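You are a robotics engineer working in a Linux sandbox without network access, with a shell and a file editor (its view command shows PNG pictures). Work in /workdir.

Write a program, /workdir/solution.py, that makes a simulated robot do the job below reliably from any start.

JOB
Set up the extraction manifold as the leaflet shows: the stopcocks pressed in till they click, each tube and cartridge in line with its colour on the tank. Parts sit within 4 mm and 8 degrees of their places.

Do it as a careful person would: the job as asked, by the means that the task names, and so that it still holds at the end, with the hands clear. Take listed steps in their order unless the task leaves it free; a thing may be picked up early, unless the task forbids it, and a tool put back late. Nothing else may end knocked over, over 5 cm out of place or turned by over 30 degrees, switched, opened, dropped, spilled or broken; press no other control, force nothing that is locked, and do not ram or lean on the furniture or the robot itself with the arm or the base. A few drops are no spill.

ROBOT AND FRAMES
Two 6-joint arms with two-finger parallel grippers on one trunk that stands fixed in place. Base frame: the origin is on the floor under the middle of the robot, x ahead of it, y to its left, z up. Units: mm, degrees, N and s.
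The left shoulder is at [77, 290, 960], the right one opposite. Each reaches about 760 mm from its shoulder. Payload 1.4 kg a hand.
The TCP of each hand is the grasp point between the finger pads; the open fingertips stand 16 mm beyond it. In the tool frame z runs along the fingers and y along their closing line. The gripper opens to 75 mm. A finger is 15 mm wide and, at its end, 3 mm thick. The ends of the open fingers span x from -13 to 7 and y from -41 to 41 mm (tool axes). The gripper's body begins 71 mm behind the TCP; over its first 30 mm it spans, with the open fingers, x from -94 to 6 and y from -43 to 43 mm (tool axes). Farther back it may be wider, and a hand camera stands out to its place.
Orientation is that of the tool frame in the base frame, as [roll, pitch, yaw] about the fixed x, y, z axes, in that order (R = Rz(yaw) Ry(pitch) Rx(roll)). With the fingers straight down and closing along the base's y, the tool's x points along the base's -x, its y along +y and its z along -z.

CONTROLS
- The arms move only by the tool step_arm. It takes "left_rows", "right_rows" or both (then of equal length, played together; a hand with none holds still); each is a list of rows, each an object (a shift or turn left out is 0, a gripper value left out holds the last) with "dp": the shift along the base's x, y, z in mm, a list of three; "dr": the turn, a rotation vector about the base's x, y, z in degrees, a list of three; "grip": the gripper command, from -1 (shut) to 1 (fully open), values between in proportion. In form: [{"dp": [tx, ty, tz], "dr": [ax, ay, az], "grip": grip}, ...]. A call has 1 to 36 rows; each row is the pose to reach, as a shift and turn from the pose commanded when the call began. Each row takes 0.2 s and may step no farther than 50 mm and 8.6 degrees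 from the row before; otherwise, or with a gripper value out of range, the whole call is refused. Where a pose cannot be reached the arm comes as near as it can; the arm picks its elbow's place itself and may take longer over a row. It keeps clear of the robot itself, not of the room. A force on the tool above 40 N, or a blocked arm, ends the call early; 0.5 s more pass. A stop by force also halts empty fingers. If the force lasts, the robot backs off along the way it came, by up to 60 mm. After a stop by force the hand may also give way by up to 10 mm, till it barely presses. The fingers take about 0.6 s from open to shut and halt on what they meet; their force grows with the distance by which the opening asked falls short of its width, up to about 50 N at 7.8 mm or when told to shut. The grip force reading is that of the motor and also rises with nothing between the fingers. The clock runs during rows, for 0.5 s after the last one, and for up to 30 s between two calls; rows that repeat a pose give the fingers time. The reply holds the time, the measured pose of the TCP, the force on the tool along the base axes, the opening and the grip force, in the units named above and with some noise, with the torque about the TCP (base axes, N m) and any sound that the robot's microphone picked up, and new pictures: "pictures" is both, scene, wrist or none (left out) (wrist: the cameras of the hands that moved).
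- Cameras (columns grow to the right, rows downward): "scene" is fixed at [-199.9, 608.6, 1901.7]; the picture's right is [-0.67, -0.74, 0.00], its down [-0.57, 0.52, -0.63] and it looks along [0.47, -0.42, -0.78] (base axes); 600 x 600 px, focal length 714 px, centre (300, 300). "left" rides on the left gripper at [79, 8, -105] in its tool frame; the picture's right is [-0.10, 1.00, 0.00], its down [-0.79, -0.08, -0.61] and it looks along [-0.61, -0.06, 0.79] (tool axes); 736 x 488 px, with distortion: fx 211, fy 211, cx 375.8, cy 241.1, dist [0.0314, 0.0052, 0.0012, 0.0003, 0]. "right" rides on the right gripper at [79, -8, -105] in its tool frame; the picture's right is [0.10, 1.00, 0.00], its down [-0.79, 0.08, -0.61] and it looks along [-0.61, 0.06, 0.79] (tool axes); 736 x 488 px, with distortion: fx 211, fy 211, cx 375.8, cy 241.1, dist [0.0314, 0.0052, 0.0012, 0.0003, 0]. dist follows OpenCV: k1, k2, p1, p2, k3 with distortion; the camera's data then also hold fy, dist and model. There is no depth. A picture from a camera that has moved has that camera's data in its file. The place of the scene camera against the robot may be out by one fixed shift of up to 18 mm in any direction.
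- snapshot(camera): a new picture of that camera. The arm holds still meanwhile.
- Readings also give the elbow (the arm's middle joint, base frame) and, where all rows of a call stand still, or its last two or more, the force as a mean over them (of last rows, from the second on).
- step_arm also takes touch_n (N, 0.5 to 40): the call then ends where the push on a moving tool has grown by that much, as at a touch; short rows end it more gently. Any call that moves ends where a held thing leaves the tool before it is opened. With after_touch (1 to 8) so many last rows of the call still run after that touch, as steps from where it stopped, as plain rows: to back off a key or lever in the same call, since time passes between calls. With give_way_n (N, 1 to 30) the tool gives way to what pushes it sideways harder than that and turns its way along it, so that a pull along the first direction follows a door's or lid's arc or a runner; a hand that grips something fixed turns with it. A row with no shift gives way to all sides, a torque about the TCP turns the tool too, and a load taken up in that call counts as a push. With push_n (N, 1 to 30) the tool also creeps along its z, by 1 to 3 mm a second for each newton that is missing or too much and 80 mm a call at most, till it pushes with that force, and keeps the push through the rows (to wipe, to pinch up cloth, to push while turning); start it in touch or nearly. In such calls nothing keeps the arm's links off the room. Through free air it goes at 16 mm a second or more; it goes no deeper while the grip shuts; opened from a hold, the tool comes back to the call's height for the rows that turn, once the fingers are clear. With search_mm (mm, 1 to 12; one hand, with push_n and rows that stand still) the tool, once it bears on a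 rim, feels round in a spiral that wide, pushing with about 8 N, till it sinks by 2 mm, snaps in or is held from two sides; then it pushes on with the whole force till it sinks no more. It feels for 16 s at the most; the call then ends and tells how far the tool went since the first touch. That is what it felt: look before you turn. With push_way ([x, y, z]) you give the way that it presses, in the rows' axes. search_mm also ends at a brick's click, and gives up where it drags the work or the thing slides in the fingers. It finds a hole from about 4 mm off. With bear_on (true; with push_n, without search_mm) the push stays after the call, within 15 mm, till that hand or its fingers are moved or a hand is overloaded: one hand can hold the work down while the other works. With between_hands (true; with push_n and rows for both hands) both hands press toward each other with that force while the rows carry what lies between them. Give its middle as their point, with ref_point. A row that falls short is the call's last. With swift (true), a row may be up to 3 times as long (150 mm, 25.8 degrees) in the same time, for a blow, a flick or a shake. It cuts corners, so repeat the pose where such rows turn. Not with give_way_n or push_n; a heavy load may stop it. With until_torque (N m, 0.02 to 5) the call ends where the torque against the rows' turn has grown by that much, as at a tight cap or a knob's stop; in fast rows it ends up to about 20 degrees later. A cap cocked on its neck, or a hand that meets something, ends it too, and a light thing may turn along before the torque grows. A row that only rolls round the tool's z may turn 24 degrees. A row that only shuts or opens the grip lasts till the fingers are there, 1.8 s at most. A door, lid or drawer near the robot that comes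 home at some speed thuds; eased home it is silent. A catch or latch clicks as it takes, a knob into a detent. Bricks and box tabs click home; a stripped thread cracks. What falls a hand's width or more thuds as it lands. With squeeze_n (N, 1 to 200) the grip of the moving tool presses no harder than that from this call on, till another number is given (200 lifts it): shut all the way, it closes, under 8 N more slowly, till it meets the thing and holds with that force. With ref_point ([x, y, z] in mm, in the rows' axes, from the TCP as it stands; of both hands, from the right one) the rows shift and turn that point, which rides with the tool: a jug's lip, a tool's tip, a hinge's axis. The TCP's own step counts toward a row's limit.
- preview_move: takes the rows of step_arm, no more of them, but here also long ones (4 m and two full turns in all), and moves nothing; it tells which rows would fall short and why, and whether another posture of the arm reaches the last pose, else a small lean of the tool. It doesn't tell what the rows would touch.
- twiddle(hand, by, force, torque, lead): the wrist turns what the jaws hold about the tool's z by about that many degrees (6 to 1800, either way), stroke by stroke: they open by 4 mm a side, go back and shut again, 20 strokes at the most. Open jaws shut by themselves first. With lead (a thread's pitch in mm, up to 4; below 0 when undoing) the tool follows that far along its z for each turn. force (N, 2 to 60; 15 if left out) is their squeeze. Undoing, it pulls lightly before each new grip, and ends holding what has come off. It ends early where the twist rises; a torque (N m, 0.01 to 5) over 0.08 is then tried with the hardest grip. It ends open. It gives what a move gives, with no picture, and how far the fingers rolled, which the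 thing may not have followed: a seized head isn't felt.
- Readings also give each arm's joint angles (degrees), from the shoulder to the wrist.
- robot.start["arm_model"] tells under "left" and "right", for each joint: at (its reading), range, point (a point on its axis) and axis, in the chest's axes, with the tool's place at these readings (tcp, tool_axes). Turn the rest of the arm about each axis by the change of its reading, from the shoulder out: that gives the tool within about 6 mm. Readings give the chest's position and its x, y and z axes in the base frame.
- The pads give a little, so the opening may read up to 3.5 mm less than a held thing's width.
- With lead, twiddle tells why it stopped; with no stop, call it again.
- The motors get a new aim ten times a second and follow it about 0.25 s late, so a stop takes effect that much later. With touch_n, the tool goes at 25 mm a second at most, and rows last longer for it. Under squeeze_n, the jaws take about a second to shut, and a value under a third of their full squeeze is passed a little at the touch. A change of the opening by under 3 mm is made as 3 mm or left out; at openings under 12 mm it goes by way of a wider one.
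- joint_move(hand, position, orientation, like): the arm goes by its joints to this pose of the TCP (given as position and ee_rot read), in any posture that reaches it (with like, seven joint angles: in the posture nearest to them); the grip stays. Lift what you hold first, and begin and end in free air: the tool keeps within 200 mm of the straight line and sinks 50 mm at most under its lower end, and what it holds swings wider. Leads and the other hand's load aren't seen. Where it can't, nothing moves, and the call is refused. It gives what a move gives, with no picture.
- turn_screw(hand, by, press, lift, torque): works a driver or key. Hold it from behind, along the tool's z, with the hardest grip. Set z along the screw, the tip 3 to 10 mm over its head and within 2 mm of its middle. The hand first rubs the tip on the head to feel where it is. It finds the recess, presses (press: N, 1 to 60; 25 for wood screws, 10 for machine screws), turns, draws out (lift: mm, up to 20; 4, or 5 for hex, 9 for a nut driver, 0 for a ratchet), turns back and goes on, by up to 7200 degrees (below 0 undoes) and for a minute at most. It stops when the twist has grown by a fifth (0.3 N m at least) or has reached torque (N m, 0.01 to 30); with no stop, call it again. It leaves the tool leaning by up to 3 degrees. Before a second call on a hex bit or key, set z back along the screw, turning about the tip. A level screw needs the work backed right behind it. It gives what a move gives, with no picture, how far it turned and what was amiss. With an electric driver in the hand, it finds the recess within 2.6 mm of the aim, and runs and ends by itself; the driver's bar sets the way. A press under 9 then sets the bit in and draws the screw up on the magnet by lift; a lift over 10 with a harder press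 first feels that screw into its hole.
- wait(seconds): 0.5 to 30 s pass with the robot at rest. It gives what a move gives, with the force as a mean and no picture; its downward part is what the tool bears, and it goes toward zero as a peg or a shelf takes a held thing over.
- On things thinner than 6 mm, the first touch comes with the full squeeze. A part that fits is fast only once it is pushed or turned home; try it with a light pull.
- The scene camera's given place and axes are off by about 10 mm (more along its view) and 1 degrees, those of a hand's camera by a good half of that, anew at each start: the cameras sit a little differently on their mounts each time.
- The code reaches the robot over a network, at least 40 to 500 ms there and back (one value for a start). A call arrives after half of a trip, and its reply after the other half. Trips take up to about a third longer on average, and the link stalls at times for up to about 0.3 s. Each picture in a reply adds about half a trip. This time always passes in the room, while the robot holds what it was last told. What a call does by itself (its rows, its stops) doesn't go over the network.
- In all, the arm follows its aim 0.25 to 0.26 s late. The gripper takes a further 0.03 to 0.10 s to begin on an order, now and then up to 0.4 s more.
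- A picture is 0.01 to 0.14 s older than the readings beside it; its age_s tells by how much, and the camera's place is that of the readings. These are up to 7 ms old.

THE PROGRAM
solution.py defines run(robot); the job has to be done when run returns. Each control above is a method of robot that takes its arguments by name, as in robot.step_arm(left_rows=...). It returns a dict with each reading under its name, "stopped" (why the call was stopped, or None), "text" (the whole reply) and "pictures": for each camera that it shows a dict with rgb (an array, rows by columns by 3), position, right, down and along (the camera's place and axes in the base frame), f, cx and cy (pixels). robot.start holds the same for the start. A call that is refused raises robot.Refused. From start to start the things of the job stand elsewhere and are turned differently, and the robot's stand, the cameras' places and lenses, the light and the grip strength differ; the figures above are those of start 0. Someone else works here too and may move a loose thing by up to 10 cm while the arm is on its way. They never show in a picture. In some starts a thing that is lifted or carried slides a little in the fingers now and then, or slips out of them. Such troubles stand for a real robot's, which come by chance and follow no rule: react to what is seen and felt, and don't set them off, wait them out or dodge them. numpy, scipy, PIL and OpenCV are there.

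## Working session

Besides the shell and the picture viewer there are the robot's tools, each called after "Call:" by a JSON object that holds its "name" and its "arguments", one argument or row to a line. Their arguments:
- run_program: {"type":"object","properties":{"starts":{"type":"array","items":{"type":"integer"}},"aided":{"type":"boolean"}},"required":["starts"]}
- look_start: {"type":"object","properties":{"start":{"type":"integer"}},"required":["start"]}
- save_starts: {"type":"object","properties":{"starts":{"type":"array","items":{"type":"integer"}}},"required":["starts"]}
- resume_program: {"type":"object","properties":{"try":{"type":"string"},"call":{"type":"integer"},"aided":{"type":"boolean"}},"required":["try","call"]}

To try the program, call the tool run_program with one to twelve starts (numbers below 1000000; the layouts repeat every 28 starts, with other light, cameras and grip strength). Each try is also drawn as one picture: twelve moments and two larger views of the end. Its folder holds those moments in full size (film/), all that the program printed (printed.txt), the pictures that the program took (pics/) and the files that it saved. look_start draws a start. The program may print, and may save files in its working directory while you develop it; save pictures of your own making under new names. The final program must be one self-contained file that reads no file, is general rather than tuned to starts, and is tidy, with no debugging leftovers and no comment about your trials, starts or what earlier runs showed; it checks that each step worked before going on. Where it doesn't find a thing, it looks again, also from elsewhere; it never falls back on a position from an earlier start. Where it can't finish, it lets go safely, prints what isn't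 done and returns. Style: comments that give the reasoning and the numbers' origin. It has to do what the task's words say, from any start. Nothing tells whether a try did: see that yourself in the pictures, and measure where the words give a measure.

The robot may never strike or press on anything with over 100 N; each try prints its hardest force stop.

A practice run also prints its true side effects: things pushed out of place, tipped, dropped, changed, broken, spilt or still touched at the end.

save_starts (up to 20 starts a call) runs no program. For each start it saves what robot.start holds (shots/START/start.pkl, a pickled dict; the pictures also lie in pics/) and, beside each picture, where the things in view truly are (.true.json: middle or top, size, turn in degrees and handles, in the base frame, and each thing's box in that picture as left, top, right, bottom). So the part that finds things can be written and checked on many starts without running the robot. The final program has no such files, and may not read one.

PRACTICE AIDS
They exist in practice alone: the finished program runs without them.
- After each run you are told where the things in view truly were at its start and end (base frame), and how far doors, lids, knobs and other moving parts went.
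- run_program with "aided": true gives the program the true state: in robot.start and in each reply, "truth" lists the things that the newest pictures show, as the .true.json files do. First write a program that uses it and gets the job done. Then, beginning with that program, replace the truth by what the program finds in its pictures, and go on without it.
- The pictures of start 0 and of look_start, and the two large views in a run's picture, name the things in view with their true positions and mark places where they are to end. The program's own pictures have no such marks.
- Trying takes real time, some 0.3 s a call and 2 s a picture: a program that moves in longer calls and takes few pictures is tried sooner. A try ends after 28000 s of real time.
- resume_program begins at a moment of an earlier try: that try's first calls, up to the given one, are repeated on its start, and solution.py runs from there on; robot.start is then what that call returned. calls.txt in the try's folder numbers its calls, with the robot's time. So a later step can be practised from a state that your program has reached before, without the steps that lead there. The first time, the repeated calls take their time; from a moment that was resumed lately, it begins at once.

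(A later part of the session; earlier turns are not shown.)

Call:
{"name": "run_program", "arguments": {
  "starts": [200,201,202,203,204,205,206,207,208,209,210,211]
}}

```text
start 200: the program ran to its end; ended at 2084 s after 1030 calls; force stops 0; side effects: none; picture: runs/028_start200/film.png
truly, at the start (base frame, mm): manifold tank middle [505.0, 6.0, 802.0], turned -81.0 degrees; manifold rack middle [615.0, -305.0, 803.0], turned -82.0 degrees; manifold lid middle [467.0, 332.0, 780.0], turned -96.0 degrees; collection tube middle [585.0, 259.0, 798.0], turned -96.0 degrees; collection tube middle [598.0, 378.0, 798.0], turned -96.0 degrees; collection tube middle [602.0, 418.0, 798.0], turned -96.0 degrees; collection tube middle [589.0, 299.0, 798.0], turned -96.0 degrees; collection tube middle [581.0, 219.0, 798.0], turned -96.0 degrees; collection tube middle [593.0, 338.0, 798.0], turned -96.0 degrees; extraction cartridge middle [504.0, -300.0, 785.0], turned -82.0 degrees; extraction cartridge middle [520.0, -419.0, 785.0], turned -82.0 degrees; extraction cartridge middle [509.0, -340.0, 785.0], turned -82.0 degrees; extraction cartridge middle [493.0, -221.0, 785.0], turned -82.0 degrees; extraction cartridge middle [498.0, -261.0, 785.0], turned -82.0 degrees; extraction cartridge middle [515.0, -380.0, 785.0], turned -82.0 degrees; stopcock middle [424.0, -231.0, 768.0], turned -82.0 degrees
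truly, at the end (base frame, mm): manifold tank middle [505.0, 6.0, 802.0], turned -81.0 degrees; manifold rack middle [515.0, 20.0, 803.0], turned -81.0 degrees; manifold lid middle [516.0, 18.0, 869.0], turned -81.0 degrees; collection tube middle [503.0, 83.0, 804.0], turned -89.0 degrees; collection tube middle [499.0, 113.0, 804.0], turned -81.0 degrees; collection tube middle [509.0, 53.0, 804.0], turned -109.0 degrees; collection tube middle [520.0, -13.0, 804.0], turned -152.0 degrees; collection tube middle [530.0, -72.0, 804.0], turned -171.0 degrees; collection tube middle [525.0, -43.0, 804.0], turned -140.0 degrees; extraction cartridge middle [502.0, 111.0, 937.0], turned -41.0 degrees; extraction cartridge middle [506.0, 82.0, 937.0], turned 9.0 degrees; extraction cartridge middle [521.0, -15.0, 937.0], turned -36.0 degrees; extraction cartridge middle [511.0, 52.0, 937.0], turned -3.0 degrees; extraction cartridge middle [525.0, -45.0, 937.0], turned -23.0 degrees; extraction cartridge middle [530.0, -74.0, 937.0], turned 0.0 degrees; stopcock middle [498.0, 111.0, 892.0], turned -81.0 degrees
real 3150

start 201: the program ran to its end; ended at 2156 s after 1048 calls; force stops 0; side effects: none; picture: runs/028_start201/film.png
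truly, at the start (base frame, mm): manifold tank middle [513.0, 28.0, 802.0], turned -77.0 degrees; manifold rack middle [566.0, -269.0, 803.0], turned -95.0 degrees; manifold lid middle [421.0, 387.0, 780.0], turned -99.0 degrees; collection tube middle [536.0, 309.0, 798.0], turned -99.0 degrees; collection tube middle [554.0, 427.0, 798.0], turned -99.0 degrees; collection tube middle [560.0, 467.0, 798.0], turned -99.0 degrees; collection tube middle [542.0, 348.0, 798.0], turned -99.0 degrees; collection tube middle [530.0, 269.0, 798.0], turned -99.0 degrees; collection tube middle [548.0, 388.0, 798.0], turned -99.0 degrees; extraction cartridge middle [458.0, -239.0, 785.0], turned -95.0 degrees; extraction cartridge middle [447.0, -359.0, 785.0], turned -95.0 degrees; extraction cartridge middle [455.0, -279.0, 785.0], turned -95.0 degrees; extraction cartridge middle [466.0, -159.0, 785.0], turned -95.0 degrees; extraction cartridge middle [462.0, -199.0, 785.0], turned -95.0 degrees; extraction cartridge middle [451.0, -319.0, 785.0], turned -95.0 degrees; stopcock middle [397.0, -153.0, 768.0], turned -95.0 degrees
truly, at the end (base frame, mm): manifold tank middle [513.0, 28.0, 802.0], turned -77.0 degrees; manifold rack middle [524.0, 41.0, 803.0], turned -77.0 degrees; manifold lid middle [524.0, 41.0, 869.0], turned -77.0 degrees; collection tube middle [510.0, 102.0, 804.0], turned -138.0 degrees; collection tube middle [504.0, 133.0, 804.0], turned 174.0 degrees; collection tube middle [517.0, 73.0, 804.0], turned -136.0 degrees; collection tube middle [533.0, 7.0, 804.0], turned -158.0 degrees; collection tube middle [546.0, -51.0, 804.0], turned -167.0 degrees; collection tube middle [539.0, -22.0, 804.0], turned -167.0 degrees; extraction cartridge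 middle [509.0, 103.0, 937.0], turned -18.0 degrees; extraction cartridge middle [502.0, 132.0, 937.0], turned -47.0 degrees; extraction cartridge middle [516.0, 74.0, 937.0], turned -17.0 degrees; extraction cartridge middle [532.0, 8.0, 937.0], turned -78.0 degrees; extraction cartridge middle [545.0, -50.0, 937.0], turned -88.0 degrees; extraction cartridge middle [539.0, -21.0, 937.0], turned -67.0 degrees; stopcock middle [498.0, 132.0, 892.0], turned -78.0 degrees
real 3157

start 202: the program ran to its end; ended at 1872 s after 1037 calls; force stops 0; side effects: none; picture: runs/028_start202/film.png
truly, at the start (base frame, mm): manifold tank middle [557.0, 50.0, 802.0], turned -94.0 degrees; manifold rack middle [574.0, -281.0, 803.0], turned -91.0 degrees; manifold lid middle [414.0, 354.0, 780.0], turned -88.0 degrees; collection tube middle [540.0, 297.0, 798.0], turned -88.0 degrees; collection tube middle [537.0, 417.0, 798.0], turned -88.0 degrees; collection tube middle [536.0, 457.0, 798.0], turned -88.0 degrees; collection tube middle [539.0, 337.0, 798.0], turned -88.0 degrees; collection tube middle [542.0, 257.0, 798.0], turned -88.0 degrees; collection tube middle [538.0, 377.0, 798.0], turned -88.0 degrees; extraction cartridge middle [465.0, -259.0, 785.0], turned -91.0 degrees; extraction cartridge middle [462.0, -379.0, 785.0], turned -91.0 degrees; extraction cartridge middle [464.0, -299.0, 785.0], turned -91.0 degrees; extraction cartridge middle [467.0, -179.0, 785.0], turned -91.0 degrees; extraction cartridge middle [466.0, -219.0, 785.0], turned -91.0 degrees; extraction cartridge middle [463.0, -339.0, 785.0], turned -91.0 degrees; stopcock middle [398.0, -177.0, 768.0], turned -91.0 degrees
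truly, at the end (base frame, mm): manifold tank middle [557.0, 50.0, 802.0], turned -94.0 degrees; manifold rack middle [572.0, 59.0, 803.0], turned -94.0 degrees; manifold lid middle [572.0, 59.0, 869.0], turned -94.0 degrees; collection tube middle [577.0, 123.0, 804.0], turned -104.0 degrees; collection tube middle [578.0, 153.0, 804.0], turned -94.0 degrees; collection tube middle [575.0, 93.0, 804.0], turned -123.0 degrees; collection tube middle [570.0, 25.0, 804.0], turned -93.0 degrees; collection tube middle [566.0, -35.0, 804.0], turned -144.0 degrees; collection tube middle [569.0, -5.0, 804.0], turned -114.0 degrees; extraction cartridge middle [578.0, 153.0, 937.0], turned -33.0 degrees; extraction cartridge middle [576.0, 123.0, 937.0], turned -21.0 degrees; extraction cartridge middle [574.0, 93.0, 937.0], turned -22.0 degrees; extraction cartridge middle [570.0, 25.0, 937.0], turned -75.0 degrees; extraction cartridge middle [566.0, -35.0, 937.0], turned -35.0 degrees; extraction cartridge middle [568.0, -5.0, 937.0], turned -34.0 degrees; stopcock middle [574.0, 153.0, 892.0], turned -94.0 degrees
558 Setback: the stopcock has not clicked
real 3060

start 203: the program ran to its end; ended at 1863 s after 1094 calls; force stops 0; side effects: none; picture: runs/028_start203/film.png
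truly, at the start (base frame, mm): manifold tank middle [541.0, 49.0, 802.0], turned -84.0 degrees; manifold rack middle [562.0, -284.0, 803.0], turned -91.0 degrees; manifold lid middle [404.0, 364.0, 780.0], turned -90.0 degrees; collection tube middle [529.0, 304.0, 798.0], turned -90.0 degrees; collection tube middle [529.0, 424.0, 798.0], turned -90.0 degrees; collection tube middle [529.0, 464.0, 798.0], turned -90.0 degrees; collection tube middle [529.0, 344.0, 798.0], turned -90.0 degrees; collection tube middle [530.0, 264.0, 798.0], turned -90.0 degrees; collection tube middle [529.0, 384.0, 798.0], turned -90.0 degrees; extraction cartridge middle [453.0, -262.0, 785.0], turned -91.0 degrees; extraction cartridge middle [450.0, -382.0, 785.0], turned -91.0 degrees; extraction cartridge middle [452.0, -302.0, 785.0], turned -91.0 degrees; extraction cartridge middle [455.0, -182.0, 785.0], turned -91.0 degrees; extraction cartridge middle [454.0, -222.0, 785.0], turned -91.0 degrees; extraction cartridge middle [451.0, -342.0, 785.0], turned -91.0 degrees; stopcock middle [386.0, -180.0, 768.0], turned -91.0 degrees
truly, at the end (base frame, mm): manifold tank middle [541.0, 49.0, 802.0], turned -84.0 degrees; manifold rack middle [552.0, 60.0, 803.0], turned -83.0 degrees; manifold lid middle [553.0, 61.0, 869.0], turned -84.0 degrees; collection tube middle [544.0, 123.0, 804.0], turned -93.0 degrees; collection tube middle [541.0, 153.0, 804.0], turned -84.0 degrees; collection tube middle [548.0, 94.0, 804.0], turned -123.0 degrees; collection tube middle [556.0, 27.0, 804.0], turned -114.0 degrees; collection tube middle [563.0, -33.0, 804.0], turned -174.0 degrees; collection tube middle [560.0, -3.0, 804.0], turned -130.0 degrees; extraction cartridge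 middle [544.0, 155.0, 937.0], turned -55.0 degrees; extraction cartridge middle [546.0, 125.0, 937.0], turned -16.0 degrees; extraction cartridge middle [550.0, 95.0, 937.0], turned -25.0 degrees; extraction cartridge middle [556.0, 27.0, 937.0], turned -75.0 degrees; extraction cartridge middle [562.0, -32.0, 937.0], turned -36.0 degrees; extraction cartridge middle [559.0, -3.0, 937.0], turned -75.0 degrees; stopcock middle [540.0, 154.0, 892.0], turned -85.0 degrees
22 Setback: the rack is not where it should be
530 Setback: the stopcock has not clicked
real 2995

start 204: the program ran to its end; ended at 1705 s after 1058 calls; force stops 0; side effects: none; picture: runs/028_start204/film.png
truly, at the start (base frame, mm): manifold tank middle [535.0, 53.0, 802.0], turned -84.0 degrees; manifold rack middle [554.0, -281.0, 803.0], turned -100.0 degrees; manifold lid middle [402.0, 383.0, 780.0], turned -101.0 degrees; collection tube middle [513.0, 300.0, 798.0], turned -101.0 degrees; collection tube middle [537.0, 418.0, 798.0], turned -101.0 degrees; collection tube middle [545.0, 457.0, 798.0], turned -101.0 degrees; collection tube middle [521.0, 339.0, 798.0], turned -101.0 degrees; collection tube middle [505.0, 261.0, 798.0], turned -101.0 degrees; collection tube middle [529.0, 378.0, 798.0], turned -101.0 degrees; extraction cartridge middle [449.0, -242.0, 785.0], turned -100.0 degrees; extraction cartridge middle [428.0, -360.0, 785.0], turned -100.0 degrees; extraction cartridge middle [442.0, -282.0, 785.0], turned -100.0 degrees; extraction cartridge middle [463.0, -163.0, 785.0], turned -100.0 degrees; extraction cartridge middle [456.0, -203.0, 785.0], turned -100.0 degrees; extraction cartridge middle [435.0, -321.0, 785.0], turned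 -100.0 degrees; stopcock middle [395.0, -151.0, 768.0], turned -100.0 degrees
truly, at the end (base frame, mm): manifold tank middle [534.0, 54.0, 802.0], turned -84.0 degrees; manifold rack middle [548.0, 67.0, 803.0], turned -84.0 degrees; manifold lid middle [548.0, 67.0, 869.0], turned -84.0 degrees; collection tube middle [541.0, 131.0, 804.0], turned -101.0 degrees; collection tube middle [537.0, 161.0, 804.0], turned -84.0 degrees; collection tube middle [544.0, 101.0, 804.0], turned -142.0 degrees; collection tube middle [550.0, 33.0, 804.0], turned -118.0 degrees; collection tube middle [556.0, -26.0, 804.0], turned 168.0 degrees; collection tube middle [553.0, 3.0, 804.0], turned -121.0 degrees; extraction cartridge middle [449.0, -243.0, 785.0], turned -100.0 degrees; extraction cartridge middle [428.0, -361.0, 785.0], turned -100.0 degrees; extraction cartridge middle [442.0, -282.0, 785.0], turned -100.0 degrees; extraction cartridge middle [463.0, -164.0, 785.0], turned -100.0 degrees; extraction cartridge middle [456.0, -204.0, 785.0], turned -100.0 degrees; extraction cartridge middle [435.0, -322.0, 785.0], turned -100.0 degrees; stopcock middle [534.0, 160.0, 892.0], turned -85.0 degrees
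460 Setback: the stopcock has not clicked
593 Setback: the stopcock has not clicked
650 Setback: the stopcock has not clicked
699 Setback: the stopcock has not clicked
743 Setback: the stopcock has not clicked
810 Setback: the stopcock has not clicked
861 Setback: the stopcock has not clicked
908 Setback: the stopcock has not clicked
952 Setback: the stopcock has not clicked
1007 Setback: the stopcock has not clicked
1056 Setback: the stopcock has not clicked
1056 Given up: the stopcock has not clicked
1058 Not done: stopcock has not clicked (1 of 6)
1058 Not done: stopcock is not in its place (2 of 6)
1058 Not done: cartridge is not in its place (6 of 6)
real 3308

start 205: the program ran to its end; ended at 1632 s after 906 calls; force stops 0; side effects: none; picture: runs/028_start205/film.png
truly, at the start (base frame, mm): manifold tank middle [535.0, 48.0, 802.0], turned -109.0 degrees; manifold rack middle [539.0, -271.0, 803.0], turned -88.0 degrees; manifold lid middle [425.0, 361.0, 780.0], turned -88.0 degrees; collection tube middle [553.0, 306.0, 798.0], turned -88.0 degrees; collection tube middle [548.0, 426.0, 798.0], turned -88.0 degrees; collection tube middle [547.0, 466.0, 798.0], turned -88.0 degrees; collection tube middle [551.0, 346.0, 798.0], turned -88.0 degrees; collection tube middle [554.0, 266.0, 798.0], turned -88.0 degrees; collection tube middle [550.0, 386.0, 798.0], turned -88.0 degrees; extraction cartridge middle [429.0, -255.0, 785.0], turned -88.0 degrees; extraction cartridge middle [433.0, -375.0, 785.0], turned -88.0 degrees; extraction cartridge middle [430.0, -295.0, 785.0], turned -88.0 degrees; extraction cartridge middle [426.0, -175.0, 785.0], turned -88.0 degrees; extraction cartridge middle [427.0, -215.0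, 785.0], turned -88.0 degrees; extraction cartridge middle [432.0, -335.0, 785.0], turned -88.0 degrees; stopcock middle [357.0, -178.0, 768.0], turned -88.0 degrees
truly, at the end (base frame, mm): manifold tank middle [535.0, 48.0, 802.0], turned -109.0 degrees; manifold rack middle [551.0, 52.0, 803.0], turned -108.0 degrees; manifold lid middle [552.0, 54.0, 869.0], turned -109.0 degrees; collection tube middle [571.0, 113.0, 804.0], turned -108.0 degrees; collection tube middle [581.0, 141.0, 804.0], turned -107.0 degrees; collection tube middle [562.0, 85.0, 804.0], turned -129.0 degrees; collection tube middle [541.0, 20.0, 804.0], turned -118.0 degrees; collection tube middle [523.0, -37.0, 804.0], turned -108.0 degrees; collection tube middle [532.0, -9.0, 804.0], turned -129.0 degrees; extraction cartridge middle [428.0, -255.0, 785.0], turned -88.0 degrees; extraction cartridge middle [432.0, -374.0, 785.0], turned -88.0 degrees; extraction cartridge middle [430.0, -294.0, 785.0], turned -88.0 degrees; extraction cartridge middle [426.0, -175.0, 785.0], turned -88.0 degrees; extraction cartridge middle [427.0, -215.0, 785.0], turned -88.0 degrees; extraction cartridge middle [431.0, -334.0, 785.0], turned -88.0 degrees; stopcock middle [578.0, 144.0, 892.0], turned -109.0 degrees
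339 Setback: the lid is not where it should be
543 Setback: the stopcock sits 1.4 mm and 13.0 degrees off
694 Setback: the stopcock has slipped out of the fingers
738 Setback: the stopcock had to be laid elsewhere first
784 Setback: the stopcock is not where it should be
796 Setback: the stopcock is not found
818 Setback: the fingers have missed the stopcock
839 Setback: the fingers have missed the stopcock
862 Setback: the stopcock has slipped out of the fingers
881 Setback: the stopcock is not found
893 Setback: the stopcock is not found
905 Setback: the stopcock is not found
905 Given up: the stopcock is not found
906 Not done: stopcock is not in its place (1 of 6)
906 Not done: cartridge is not in its place (6 of 6)
real 2448

start 206: the program ran to its end; ended at 2027 s after 995 calls; force stops 0; side effects: none; picture: runs/028_start206/film.png
truly, at the start (base frame, mm): manifold tank middle [528.0, 43.0, 802.0], turned -86.0 degrees; manifold rack middle [618.0, -268.0, 803.0], turned -84.0 degrees; manifold lid middle [464.0, 364.0, 780.0], turned -94.0 degrees; collection tube middle [584.0, 295.0, 798.0], turned -94.0 degrees; collection tube middle [593.0, 415.0, 798.0], turned -94.0 degrees; collection tube middle [596.0, 455.0, 798.0], turned -94.0 degrees; collection tube middle [587.0, 335.0, 798.0], turned -94.0 degrees; collection tube middle [581.0, 255.0, 798.0], turned -94.0 degrees; collection tube middle [590.0, 375.0, 798.0], turned -94.0 degrees; extraction cartridge middle [506.0, -259.0, 785.0], turned -84.0 degrees; extraction cartridge middle [518.0, -379.0, 785.0], turned -84.0 degrees; extraction cartridge middle [510.0, -299.0, 785.0], turned -84.0 degrees; extraction cartridge middle [498.0, -180.0, 785.0],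 turned -84.0 degrees; extraction cartridge middle [502.0, -219.0, 785.0], turned -84.0 degrees; extraction cartridge middle [514.0, -339.0, 785.0], turned -84.0 degrees; stopcock middle [430.0, -187.0, 768.0], turned -84.0 degrees
truly, at the end (base frame, mm): manifold tank middle [527.0, 43.0, 802.0], turned -86.0 degrees; manifold rack middle [540.0, 54.0, 803.0], turned -85.0 degrees; manifold lid middle [539.0, 55.0, 869.0], turned -86.0 degrees; collection tube middle [534.0, 117.0, 804.0], turned -95.0 degrees; collection tube middle [532.0, 147.0, 804.0], turned -95.0 degrees; collection tube middle [537.0, 88.0, 804.0], turned -127.0 degrees; collection tube middle [544.0, 19.0, 804.0], turned -105.0 degrees; collection tube middle [548.0, -41.0, 804.0], turned -176.0 degrees; collection tube middle [546.0, -11.0, 804.0], turned -127.0 degrees; extraction cartridge middle [532.0, 149.0, 937.0], turned -46.0 degrees; extraction cartridge middle [534.0, 119.0, 937.0], turned 5.0 degrees; extraction cartridge middle [536.0, 89.0, 937.0], turned 10.0 degrees; extraction cartridge middle [542.0, 21.0, 937.0], turned -66.0 degrees; extraction cartridge middle [544.0, -9.0, 937.0], turned -27.0 degrees; extraction cartridge middle [546.0, -39.0, 937.0], turned -68.0 degrees; stopcock middle [528.0, 149.0, 892.0], turned -87.0 degrees
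real 3085

start 207: the program ran to its end; ended at 2004 s after 1090 calls; force stops 0; side effects: none; picture: runs/028_start207/film.png
truly, at the start (base frame, mm): manifold tank middle [514.0, 59.0, 802.0], turned -97.0 degrees; manifold rack middle [568.0, -244.0, 803.0], turned -84.0 degrees; manifold lid middle [403.0, 368.0, 780.0], turned -92.0 degrees; collection tube middle [526.0, 303.0, 798.0], turned -92.0 degrees; collection tube middle [531.0, 423.0, 798.0], turned -92.0 degrees; collection tube middle [532.0, 463.0, 798.0], turned -92.0 degrees; collection tube middle [527.0, 343.0, 798.0], turned -92.0 degrees; collection tube middle [524.0, 263.0, 798.0], turned -92.0 degrees; collection tube middle [529.0, 383.0, 798.0], turned -92.0 degrees; extraction cartridge middle [457.0, -234.0, 785.0], turned -84.0 degrees; extraction cartridge middle [469.0, -354.0, 785.0], turned -84.0 degrees; extraction cartridge middle [461.0, -274.0, 785.0], turned -84.0 degrees; extraction cartridge middle [449.0, -155.0, 785.0], turned -84.0 degrees; extraction cartridge middle [453.0, -194.0, 785.0], turned -84.0 degrees; extraction cartridge middle [465.0, -314.0, 785.0], turned -84.0 degrees; stopcock middle [381.0, -161.0, 768.0], turned -84.0 degrees
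truly, at the end (base frame, mm): manifold tank middle [514.0, 59.0, 802.0], turned -97.0 degrees; manifold rack middle [530.0, 69.0, 803.0], turned -97.0 degrees; manifold lid middle [528.0, 69.0, 869.0], turned -97.0 degrees; collection tube middle [537.0, 133.0, 804.0], turned -107.0 degrees; collection tube middle [541.0, 163.0, 804.0], turned -107.0 degrees; collection tube middle [534.0, 103.0, 804.0], turned -138.0 degrees; collection tube middle [526.0, 35.0, 804.0], turned -116.0 degrees; collection tube middle [519.0, -24.0, 804.0], turned -158.0 degrees; collection tube middle [523.0, 6.0, 804.0], turned -117.0 degrees; extraction cartridge middle [540.0, 162.0, 937.0], turned -45.0 degrees; extraction cartridge middle [536.0, 132.0, 937.0], turned -3.0 degrees; extraction cartridge middle [532.0, 103.0, 937.0], turned -24.0 degrees; extraction cartridge middle [524.0, 35.0, 937.0], turned -78.0 degrees; extraction cartridge middle [517.0, -24.0, 937.0], turned -45.0 degrees; extraction cartridge middle [520.0, 5.0, 937.0], turned -5.0 degrees; stopcock middle [536.0, 163.0, 892.0], turned -96.0 degrees
real 3117

start 208: the program ran to its end; ended at 1316 s after 747 calls; force stops 0; side effects: none; picture: runs/028_start208/film.png
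truly, at the start (base frame, mm): manifold tank middle [548.0, 64.0, 802.0], turned -90.0 degrees; manifold rack middle [542.0, -272.0, 803.0], turned -93.0 degrees; manifold lid middle [410.0, 370.0, 780.0], turned -90.0 degrees; collection tube middle [535.0, 311.0, 798.0], turned -90.0 degrees; collection tube middle [535.0, 431.0, 798.0], turned -90.0 degrees; collection tube middle [534.0, 471.0, 798.0], turned -90.0 degrees; collection tube middle [535.0, 351.0, 798.0], turned -90.0 degrees; collection tube middle [535.0, 271.0, 798.0], turned -90.0 degrees; collection tube middle [535.0, 391.0, 798.0], turned -90.0 degrees; extraction cartridge middle [434.0, -245.0, 785.0], turned -93.0 degrees; extraction cartridge middle [427.0, -365.0, 785.0], turned -93.0 degrees; extraction cartridge middle [431.0, -285.0, 785.0], turned -93.0 degrees; extraction cartridge middle [438.0, -166.0, 785.0], turned -93.0 degrees; extraction cartridge middle [436.0, -205.0, 785.0], turned -93.0 degrees; extraction cartridge middle [429.0, -325.0, 785.0], turned -93.0 degrees; stopcock middle [369.0, -162.0, 768.0], turned -93.0 degrees
truly, at the end (base frame, mm): manifold tank middle [548.0, 64.0, 802.0], turned -90.0 degrees; manifold rack middle [561.0, 74.0, 803.0], turned -90.0 degrees; manifold lid middle [561.0, 74.0, 869.0], turned -90.0 degrees; collection tube middle [562.0, 138.0, 804.0], turned -99.0 degrees; collection tube middle [561.0, 168.0, 804.0], turned -99.0 degrees; collection tube middle [562.0, 107.0, 804.0], turned -129.0 degrees; collection tube middle [562.0, 40.0, 804.0], turned -100.0 degrees; collection tube middle [562.0, -20.0, 804.0], turned -150.0 degrees; collection tube middle [563.0, 10.0, 804.0], turned -121.0 degrees; extraction cartridge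 middle [434.0, -245.0, 785.0], turned -93.0 degrees; extraction cartridge middle [427.0, -365.0, 785.0], turned -93.0 degrees; extraction cartridge middle [432.0, -285.0, 785.0], turned -93.0 degrees; extraction cartridge middle [440.0, -165.0, 785.0], turned -91.0 degrees; extraction cartridge middle [438.0, -205.0, 785.0], turned -104.0 degrees; extraction cartridge middle [429.0, -325.0, 785.0], turned -93.0 degrees; stopcock middle [557.0, 168.0, 892.0], turned -90.0 degrees
509 Setback: the stopcock has not clicked
615 Setback: the stopcock has slipped out of the fingers
641 Setback: the fingers have missed the stopcock
654 Setback: the fingers have missed the stopcock
672 Setback: the fingers have missed the stopcock
687 Setback: the fingers have missed the stopcock
697 Setback: the right hand has met something on its way
707 Setback: the fingers have missed the stopcock
727 Setback: the fingers have missed the stopcock
738 Setback: the right hand has met something on its way
745 Setback: the right hand has met something on its way
745 Given up: the right hand has met something on its way
747 Not done: stopcock is not in its place (2 of 6)
747 Not done: cartridge is not in its place (6 of 6)
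real 2036

start 209: the program ran to its end; ended at 1000 s after 511 calls; force stops 1, the hardest at 48 N; side effects: none; picture: runs/028_start209/film.png
truly, at the start (base frame, mm): manifold tank middle [510.0, 45.0, 802.0], turned -81.0 degrees; manifold rack middle [558.0, -259.0, 803.0], turned -78.0 degrees; manifold lid middle [419.0, 366.0, 780.0], turned -91.0 degrees; collection tube middle [543.0, 304.0, 798.0], turned -91.0 degrees; collection tube middle [545.0, 424.0, 798.0], turned -91.0 degrees; collection tube middle [546.0, 464.0, 798.0], turned -91.0 degrees; collection tube middle [544.0, 344.0, 798.0], turned -91.0 degrees; collection tube middle [542.0, 264.0, 798.0], turned -91.0 degrees; collection tube middle [544.0, 384.0, 798.0], turned -91.0 degrees; extraction cartridge middle [446.0, -262.0, 785.0], turned -78.0 degrees; extraction cartridge middle [471.0, -380.0, 785.0], turned -78.0 degrees; extraction cartridge middle [454.0, -301.0, 785.0], turned -78.0 degrees; extraction cartridge middle [430.0, -184.0, 785.0], turned -78.0 degrees; extraction cartridge middle [438.0, -223.0, 785.0], turned -78.0 degrees; extraction cartridge middle [463.0, -340.0, 785.0], turned -78.0 degrees; stopcock middle [362.0, -198.0, 768.0], turned -78.0 degrees
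truly, at the end (base frame, mm): manifold tank middle [510.0, 45.0, 802.0], turned -81.0 degrees; manifold rack middle [521.0, 59.0, 803.0], turned -81.0 degrees; manifold lid middle [520.0, 57.0, 869.0], turned -81.0 degrees; collection tube middle [510.0, 123.0, 804.0], turned -91.0 degrees; collection tube middle [505.0, 152.0, 804.0], turned -91.0 degrees; collection tube middle [515.0, 93.0, 804.0], turned -132.0 degrees; collection tube middle [526.0, 26.0, 804.0], turned -111.0 degrees; collection tube middle [536.0, -34.0, 804.0], turned -171.0 degrees; collection tube middle [531.0, -4.0, 804.0], turned -132.0 degrees; extraction cartridge middle [442.0, -264.0, 785.0], turned -60.0 degrees; extraction cartridge middle [464.0, -384.0, 785.0], turned -74.0 degrees; extraction cartridge middle [448.0, -305.0, 785.0], turned -47.0 degrees; extraction cartridge middle [430.0, -185.0, 785.0], turned -74.0 degrees; extraction cartridge middle [436.0, -226.0, 785.0], turned -65.0 degrees; extraction cartridge middle [457.0, -345.0, 786.0], turned -55.0 degrees; stopcock middle [502.0, 149.0, 892.0], turned -81.0 degrees
487 Setback: the stopcock is not where it should be
509 Setback: the right hand has met something on its way
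509 Setback: the stopcock or its place is out of reach
509 Setback: the stopcock or its place is out of reach
509 Setback: the stopcock or its place is out of reach
509 Setback: the stopcock or its place is out of reach
509 Setback: the stopcock or its place is out of reach
509 Setback: the stopcock or its place is out of reach
509 Setback: the stopcock or its place is out of reach
509 Setback: the stopcock or its place is out of reach
509 Given up: the stopcock or its place is out of reach
511 Not done: stopcock is not in its place (4 of 6)
511 Not done: cartridge is not in its place (6 of 6)
real 1658

start 210: the program ran to its end; ended at 1754 s after 1037 calls; force stops 0; side effects: none; picture: runs/028_start210/film.png
truly, at the start (base frame, mm): manifold tank middle [522.0, 55.0, 802.0], turned -108.0 degrees; manifold rack middle [595.0, -240.0, 803.0], turned -86.0 degrees; manifold lid middle [471.0, 378.0, 780.0], turned -95.0 degrees; collection tube middle [590.0, 307.0, 798.0], turned -95.0 degrees; collection tube middle [601.0, 427.0, 798.0], turned -95.0 degrees; collection tube middle [604.0, 467.0, 798.0], turned -95.0 degrees; collection tube middle [593.0, 347.0, 798.0], turned -95.0 degrees; collection tube middle [586.0, 268.0, 798.0], turned -95.0 degrees; collection tube middle [597.0, 387.0, 798.0], turned -95.0 degrees; extraction cartridge middle [484.0, -228.0, 785.0], turned -86.0 degrees; extraction cartridge middle [492.0, -348.0, 785.0], turned -86.0 degrees; extraction cartridge middle [486.0, -268.0, 785.0], turned -86.0 degrees; extraction cartridge middle [478.0, -148.0, 785.0], turned -86.0 degrees; extraction cartridge middle [481.0, -188.0, 785.0], turned -86.0 degrees; extraction cartridge middle [489.0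, -308.0, 785.0], turned -86.0 degrees; stopcock middle [409.0, -153.0, 768.0], turned -86.0 degrees
truly, at the end (base frame, mm): manifold tank middle [522.0, 55.0, 802.0], turned -108.0 degrees; manifold rack middle [539.0, 61.0, 803.0], turned -108.0 degrees; manifold lid middle [539.0, 62.0, 869.0], turned -108.0 degrees; collection tube middle [560.0, 122.0, 804.0], turned -119.0 degrees; collection tube middle [568.0, 150.0, 804.0], turned -118.0 degrees; collection tube middle [551.0, 93.0, 804.0], turned -136.0 degrees; collection tube middle [530.0, 28.0, 804.0], turned -126.0 degrees; collection tube middle [512.0, -28.0, 804.0], turned -168.0 degrees; collection tube middle [521.0, 0.0, 804.0], turned -129.0 degrees; extraction cartridge middle [567.0, 151.0, 937.0], turned -56.0 degrees; extraction cartridge middle [558.0, 122.0, 937.0], turned -26.0 degrees; extraction cartridge middle [549.0, 94.0, 937.0], turned -37.0 degrees; extraction cartridge middle [529.0, 29.0, 937.0], turned -78.0 degrees; extraction cartridge middle [511.0, -28.0, 937.0], turned -49.0 degrees; extraction cartridge middle [520.0, 1.0, 937.0], turned -30.0 degrees; stopcock middle [564.0, 152.0, 892.0], turned -107.0 degrees
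real 2775

start 211: the program ran to its end; ended at 1656 s after 1000 calls; force stops 0; side effects: none; picture: runs/028_start211/film.png
truly, at the start (base frame, mm): manifold tank middle [551.0, 28.0, 802.0], turned -92.0 degrees; manifold rack middle [566.0, -255.0, 803.0], turned -82.0 degrees; manifold lid middle [403.0, 375.0, 780.0], turned -96.0 degrees; collection tube middle [521.0, 302.0, 798.0], turned -96.0 degrees; collection tube middle [533.0, 422.0, 798.0], turned -96.0 degrees; collection tube middle [537.0, 462.0, 798.0], turned -96.0 degrees; collection tube middle [525.0, 342.0, 798.0], turned -96.0 degrees; collection tube middle [517.0, 263.0, 798.0], turned -96.0 degrees; collection tube middle [529.0, 382.0, 798.0], turned -96.0 degrees; extraction cartridge middle [454.0, -250.0, 785.0], turned -82.0 degrees; extraction cartridge middle [470.0, -369.0, 785.0], turned -82.0 degrees; extraction cartridge middle [460.0, -289.0, 785.0], turned -82.0 degrees; extraction cartridge middle [444.0, -170.0, 785.0], turned -82.0 degrees; extraction cartridge middle [449.0, -210.0, 785.0], turned -82.0 degrees; extraction cartridge middle [465.0, -329.0, 785.0], turned -82.0 degrees; stopcock middle [376.0, -179.0, 768.0], turned -82.0 degrees
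truly, at the end (base frame, mm): manifold tank middle [551.0, 28.0, 802.0], turned -92.0 degrees; manifold rack middle [565.0, 38.0, 803.0], turned -92.0 degrees; manifold lid middle [566.0, 38.0, 869.0], turned -92.0 degrees; collection tube middle [566.0, 103.0, 804.0], turned -112.0 degrees; collection tube middle [568.0, 132.0, 804.0], turned -102.0 degrees; collection tube middle [566.0, 72.0, 804.0], turned -122.0 degrees; collection tube middle [565.0, 4.0, 804.0], turned -101.0 degrees; collection tube middle [562.0, -55.0, 804.0], turned -153.0 degrees; collection tube middle [563.0, -26.0, 804.0], turned -132.0 degrees; extraction cartridge middle [570.0, 132.0, 937.0], turned -53.0 degrees; extraction cartridge middle [568.0, 102.0, 937.0], turned -11.0 degrees; extraction cartridge middle [568.0, 73.0, 937.0], turned -21.0 degrees; extraction cartridge middle [565.0, 4.0, 937.0], turned -73.0 degrees; extraction cartridge middle [564.0, -25.0, 937.0], turned -43.0 degrees; extraction cartridge middle [563.0, -55.0, 937.0], turned -22.0 degrees; stopcock middle [566.0, 133.0, 892.0], turned -93.0 degrees
464 Setback: the stopcock sits 1.5 mm and 9.5 degrees off
real 2647
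```

```bash
cd /workdir; grep -n '^[0-9]* \* \|!!\|EXTRA\|JUMP' runs/028_start204/log.txt | awk -F: '{ $1=""; print }' | awk '$1>=395 && $1<=712' | grep -v "lower\|watch" | cut -c1-190 | head -90
```

```text
 409     step l 5 [-7.8  2.5 -3.9] [ 0.7  1.9 -0. ]  -> [527.7, 161.6, 899.8] F [3.6, -2.1, 26.2] w 11.2 57.2 ('EXTRA', {'heard'  'snap'})
 410 * press True 26.2 [-3.7  0.8 -1.7]
 412 * release lid [-1.4 -0.2 -1.1 -0.3  0.2 -0.1] rack [-0.4  0.9 -0.8 -0.1 -0.1  0.1] real 1006 cpu 131
 414 * plan stopcock 17 right (120, 55) seat fall 0 room [7.  7.5] slack [381.9  46.9]
 421 * pick stopcock 11.2 [-0.4  0.3  0.3 -0.2 -0.1  0.5]
 456 * press False 23.0 [-3.6 -3.4 -0.1]
 458 * release lid [-1.5 -0.4 -1.  -0.2  0.1 -0.1] rack [-0.4  0.9 -0.8 -0.1 -0.1  0.1] real 1153 cpu 149
 460 !! Setback  the stopcock has not clicked
 460 * plan stopcock 17 left (70, 20) seat fall 0 room [7.5 6.7] slack [35.9 29.1]
 469 * pick stopcock 11.2 [-0.2  0.1 -1.5 -0.1 -0.3 -2.9]
 491     step l 5 [-0.4  0.2 -2.2] [0.1 0.2 0. ]  -> [536.0, 130.0, 904.8] F [1.5, -0.4, 22.8] w 11.2 56.7 ('EXTRA', {'heard'  'snap'})
 492 * press True 22.8 [-4.   1.5 -1.5]
 494 * release lid [-0.   0.8 -1.  -0.2 -0.  -0.6] rack [-0.3  0.9 -0.8 -0.1 -0.2  0.1] real 1266 cpu 157
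 496 * plan stopcock 16 left (70, 40) seat fall 0 room [6.4 6.5] slack [ 59.1 102. ]
 508   JUMP held stopcock [(22, 19)] [-0.8  0.3 -1.2 -3.6 -0.  -4.4]
 508 * pick stopcock 11.5 [-1.3  0.6 -0.6  0.1  0.3  5.7]
 540     step l 5 [-7.4  3.2 -4.7] [0.8 1.8 0. ]  -> [536.1, 102.9, 905.0] F [0.7, -0.5, 17.8] w 11.5 57.2 ('EXTRA', {'heard'  'snap'})
 541 * press True 17.8 [-3.3  1.5  0.3]
 543 * release lid [ 0.1  1.1 -1.1 -0.3 -0.1 -0.5] rack [-0.3  1.  -0.7 -0.1 -0.2  0.1] real 1408 cpu 171
 545 * plan stopcock 18 right (110, 45) seat fall 0 room [6.5 7. ] slack [361.2  53.3]
 554 * pick stopcock 11.2 [-0.3  0.1  0.  -0.1 -0.1  1.1]
 589 * press False 24.7 [-2.5 -2.4 -0.5]
 591 * release lid [ 0.3  1.3 -0.9 -0.3 -0.1 -0.4] rack [-0.3  1.  -0.7 -0.1 -0.2  0.1] real 1543 cpu 182
 593 !! Setback  the stopcock has not clicked
 593 * plan stopcock 18 left (60, 30) seat fall 0 room [5.7 5.5] slack [33.6 27.8]
 606 * pick stopcock 11.2 [ 0.6 -0.1  0.4 -0.3 -0.4  0.2]
 628     step r 1 [0. 0. 0.] [0. 0. 0.] {'pictures'  'wrist'} -> [556.2, -128.4, 971.2] F [0.7, 0.0, -0.6] w 25.6 0.1 ('EXTRA', {'heard'  'snap'})
 646 * press False 35.6 [ 1.4 -0.7 11.2]
 648 * release lid [ 0.7  1.4 -1.  -0.1 -0.3 -0. ] rack [-0.3  1.  -0.7 -0.  -0.3  0.1] real 1714 cpu 198
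 650 !! Setback  the stopcock has not clicked
 650 * plan stopcock 18 left (60, 30) seat fall 0 room [5.7 5.5] slack [34.  26.7]
 658 * pick stopcock 11.2 [ 0.9 -0.3  0.9 -0.1  0.  -0.1]
 695 * press False 35.1 [-4.4  1.3 -4.4]
 697 * release lid [ 1.1  2.3 -0.7  0.  -0.4  0.4] rack [-0.2  1.  -0.7 -0.  -0.3  0.1] real 1876 cpu 211
 699 !! Setback  the stopcock has not clicked
 699 * plan stopcock 18 left (60, 30) seat fall 0 room [5.6 5.5] slack [33.7 26.5]
 708 * pick stopcock 11.2 [ 0.1 -0.  -0.  -0.1 -0.3 -1.7]
```

```bash
cd /workdir; awk '$1>=606 && $1<=648' runs/028_start204/log.txt | cut -c1-190 | grep -v "  look\|follow"
```

```text
606 * pick stopcock 11.2 [ 0.6 -0.1  0.4 -0.3 -0.4  0.2]
609     step l 4 [ 0.1 -0.1  2. ] [0.9 0.8 1.3]  -> [549.5, 31.2, 920.2] F [-3.4, 2.9, -1.8] w 11.2 57.0 
612     step l 3 [-1.8 -0.9 -4.2] [0.5 0.5 0.2]  -> [549.6, 30.1, 918.9] F [-0.7, 0.0, 2.2] w 11.2 57.1 
615     step l 3 [-1.7 -0.2 -3.3] [-0.1  0.3 -0.2]  -> [549.6, 30.5, 918.5] F [-5.0, 2.7, 3.9] w 11.2 57.2 
618     step l 3 [-1.6 -0.2 -3.1] [-0.2  0.3 -0.3]  -> [548.8, 29.8, 917.8] F [-0.2, 0.2, 10.3] w 11.2 57.5 
621     step l 3 [-1.3 -0.2 -3.2] [-0.1  0.7 -0.3]  -> [549.0, 30.1, 916.9] F [-2.5, 0.7, 12.0] w 11.2 57.5 
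622     step l 3 [-1.  -0.3 -2.4] [-0.   0.2 -0. ]  -> [548.4, 29.5, 916.5] F [-4.5, 3.1, 13.3] w 11.2 56.7 
623     step l 3 [-0.5  0.3 -2.4] [ 0.1  0.2 -0. ]  -> [548.7, 29.8, 915.9] F [-6.5, 3.9, 14.4] w 11.2 57.0 
624     step l 3 [-0.6  0.1 -2.1] [ 0.   0.2 -0. ]  -> [548.3, 29.4, 915.5] F [-3.1, 1.8, 18.5] w 11.2 56.7 
625     step l 3 [-0.3  0.5 -1.5] [ 0.1  0.3 -0. ]  -> [548.4, 29.6, 915.0] F [-6.3, 4.2, 16.9] w 11.2 56.7 
626     step l 3 [0.  0.  2.6] [0. 0. 0.]  -> [548.3, 29.8, 915.8] F [-3.1, 1.7, 17.4] w 11.2 57.3 
626 * lower stopcock 3.0 [ 0.5 -0.6  4.3 -0.1 -0.4 -0. ] [-2.5  2.1 16.8]
628     step r 1 [0. 0. 0.] [0. 0. 0.] {'pictures': 'wrist'} -> [556.2, -128.4, 971.2] F [0.7, 0.0, -0.6] w 25.6 0.1 ('EXTRA', {'heard': 'snap'})
628 * lower stopcock 0.8 [-0.  -0.4  1.3 -0.8 -1.8 -0.1] [-2.2  1.6 15.7]
629     step l 5 [ 6.5 -3.5  8.1] [-1.1 -1.9  0. ]  -> [548.3, 30.0, 911.7] F [-3.3, 1.2, 4.6] w 11.2 57.1 
630     step l 5 [-3.2  2.3 -2.4] [0.6 0.8 0. ]  -> [547.6, 29.3, 911.6] F [1.2, -1.1, 7.6] w 11.2 57.2 
631     step l 5 [ 0.6  0.4 -0.5] [ 0.1 -0.1  0.1]  -> [548.2, 29.8, 911.4] F [1.2, -0.9, 8.5] w 11.2 57.4 
632     step l 5 [-0.   0.3 -1. ] [0.1 0.1 0. ]  -> [548.3, 30.5, 910.9] F [1.8, -1.1, 9.9] w 11.2 57.4 
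633     step l 5 [-1.3  1.1 -2. ] [0.3 0.4 0. ]  -> [548.3, 30.6, 910.8] F [1.3, -0.3, 9.2] w 11.2 57.5 
634     step l 5 [-3.4  2.4 -4.2] [0.7 1.  0. ]  -> [548.2, 30.6, 909.9] F [-4.6, 3.1, 8.5] w 11.2 56.9 
635     step l 5 [-11.9   6.4  -8.8] [ 1.7  3.1 -0.1]  -> [547.0, 30.4, 908.6] F [0.9, -0.3, 15.6] w 11.2 57.2 
636     step l 5 [-1.9  1.4 -2.2] [0.4 0.5 0. ]  -> [547.0, 31.1, 908.1] F [-0.5, -0.4, 17.7] w 11.2 56.9 
637     step l 5 [-4.2  2.4 -3.2] [ 0.6  1.1 -0. ]  -> [546.1, 31.0, 907.4] F [0.1, 0.1, 18.6] w 11.2 57.2 
638     step l 5 [-3.8  2.8 -3.2] [0.7 1.  0. ]  -> [545.7, 32.3, 905.9] F [-1.4, 0.4, 19.7] w 11.2 57.1 
639     step l 5 [-5.9  3.1 -4. ] [ 0.8  1.5 -0. ]  -> [545.0, 33.1, 904.4] F [0.4, -0.5, 21.8] w 11.2 57.4 
640     step l 5 [-5.4  2.8 -3.9] [ 0.8  1.4 -0. ]  -> [544.4, 32.7, 903.5] F [-2.8, 0.8, 22.7] w 11.2 57.0 
641     step l 5 [-8.   4.5 -4.6] [ 1.2  2.  -0. ]  -> [543.7, 33.2, 900.9] F [0.0, 0.2, 23.7] w 11.2 57.0 
642     step l 5 [-6.4  3.8 -4.2] [ 1.   1.6 -0. ]  -> [543.3, 33.8, 897.7] F [3.0, -1.0, 25.4] w 11.2 57.0 
643     step l 5 [-5.2  2.9 -4.1] [ 0.8  1.4 -0. ]  -> [543.0, 33.7, 896.3] F [-1.4, 1.3, 26.4] w 11.2 57.0 
644     step l 5 [-8.7  4.7 -4.3] [ 1.2  2.2 -0. ]  -> [542.0, 33.2, 895.1] F [-0.9, 1.4, 29.8] w 11.2 56.9 
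645     step l 5 [-5.8  3.6 -3.1] [ 0.9  1.5 -0. ]  -> [541.7, 34.0, 894.4] F [5.3, -2.1, 35.6] w 11.2 56.4 
646     step l 19 [ 67.9 -41.5  47.6] [-10.9 -17.6   0. ]  -> [547.3, 29.2, 910.3] F [1.4, -0.7, 11.2] w 11.2 56.9 
646 * press False 35.6 [ 1.4 -0.7 11.2]
647     step l 2 [0. 0. 0.] [0. 0. 0.]  -> [543.4, 31.0, 901.8] F [-2.6, 2.0, -0.3] w 22.3 0.0 
648     step l 7 [-16.6   7.9  35.4] [ 0.  0. -0.]  -> [525.8, 38.2, 932.3] F [-0.4, -0.4, -2.0] w 22.3 0.0 
648 * release lid [ 0.7  1.4 -1.  -0.1 -0.3 -0. ] rack [-0.3  1.  -0.7 -0.  -0.3  0.1] real 1714 cpu 198
```

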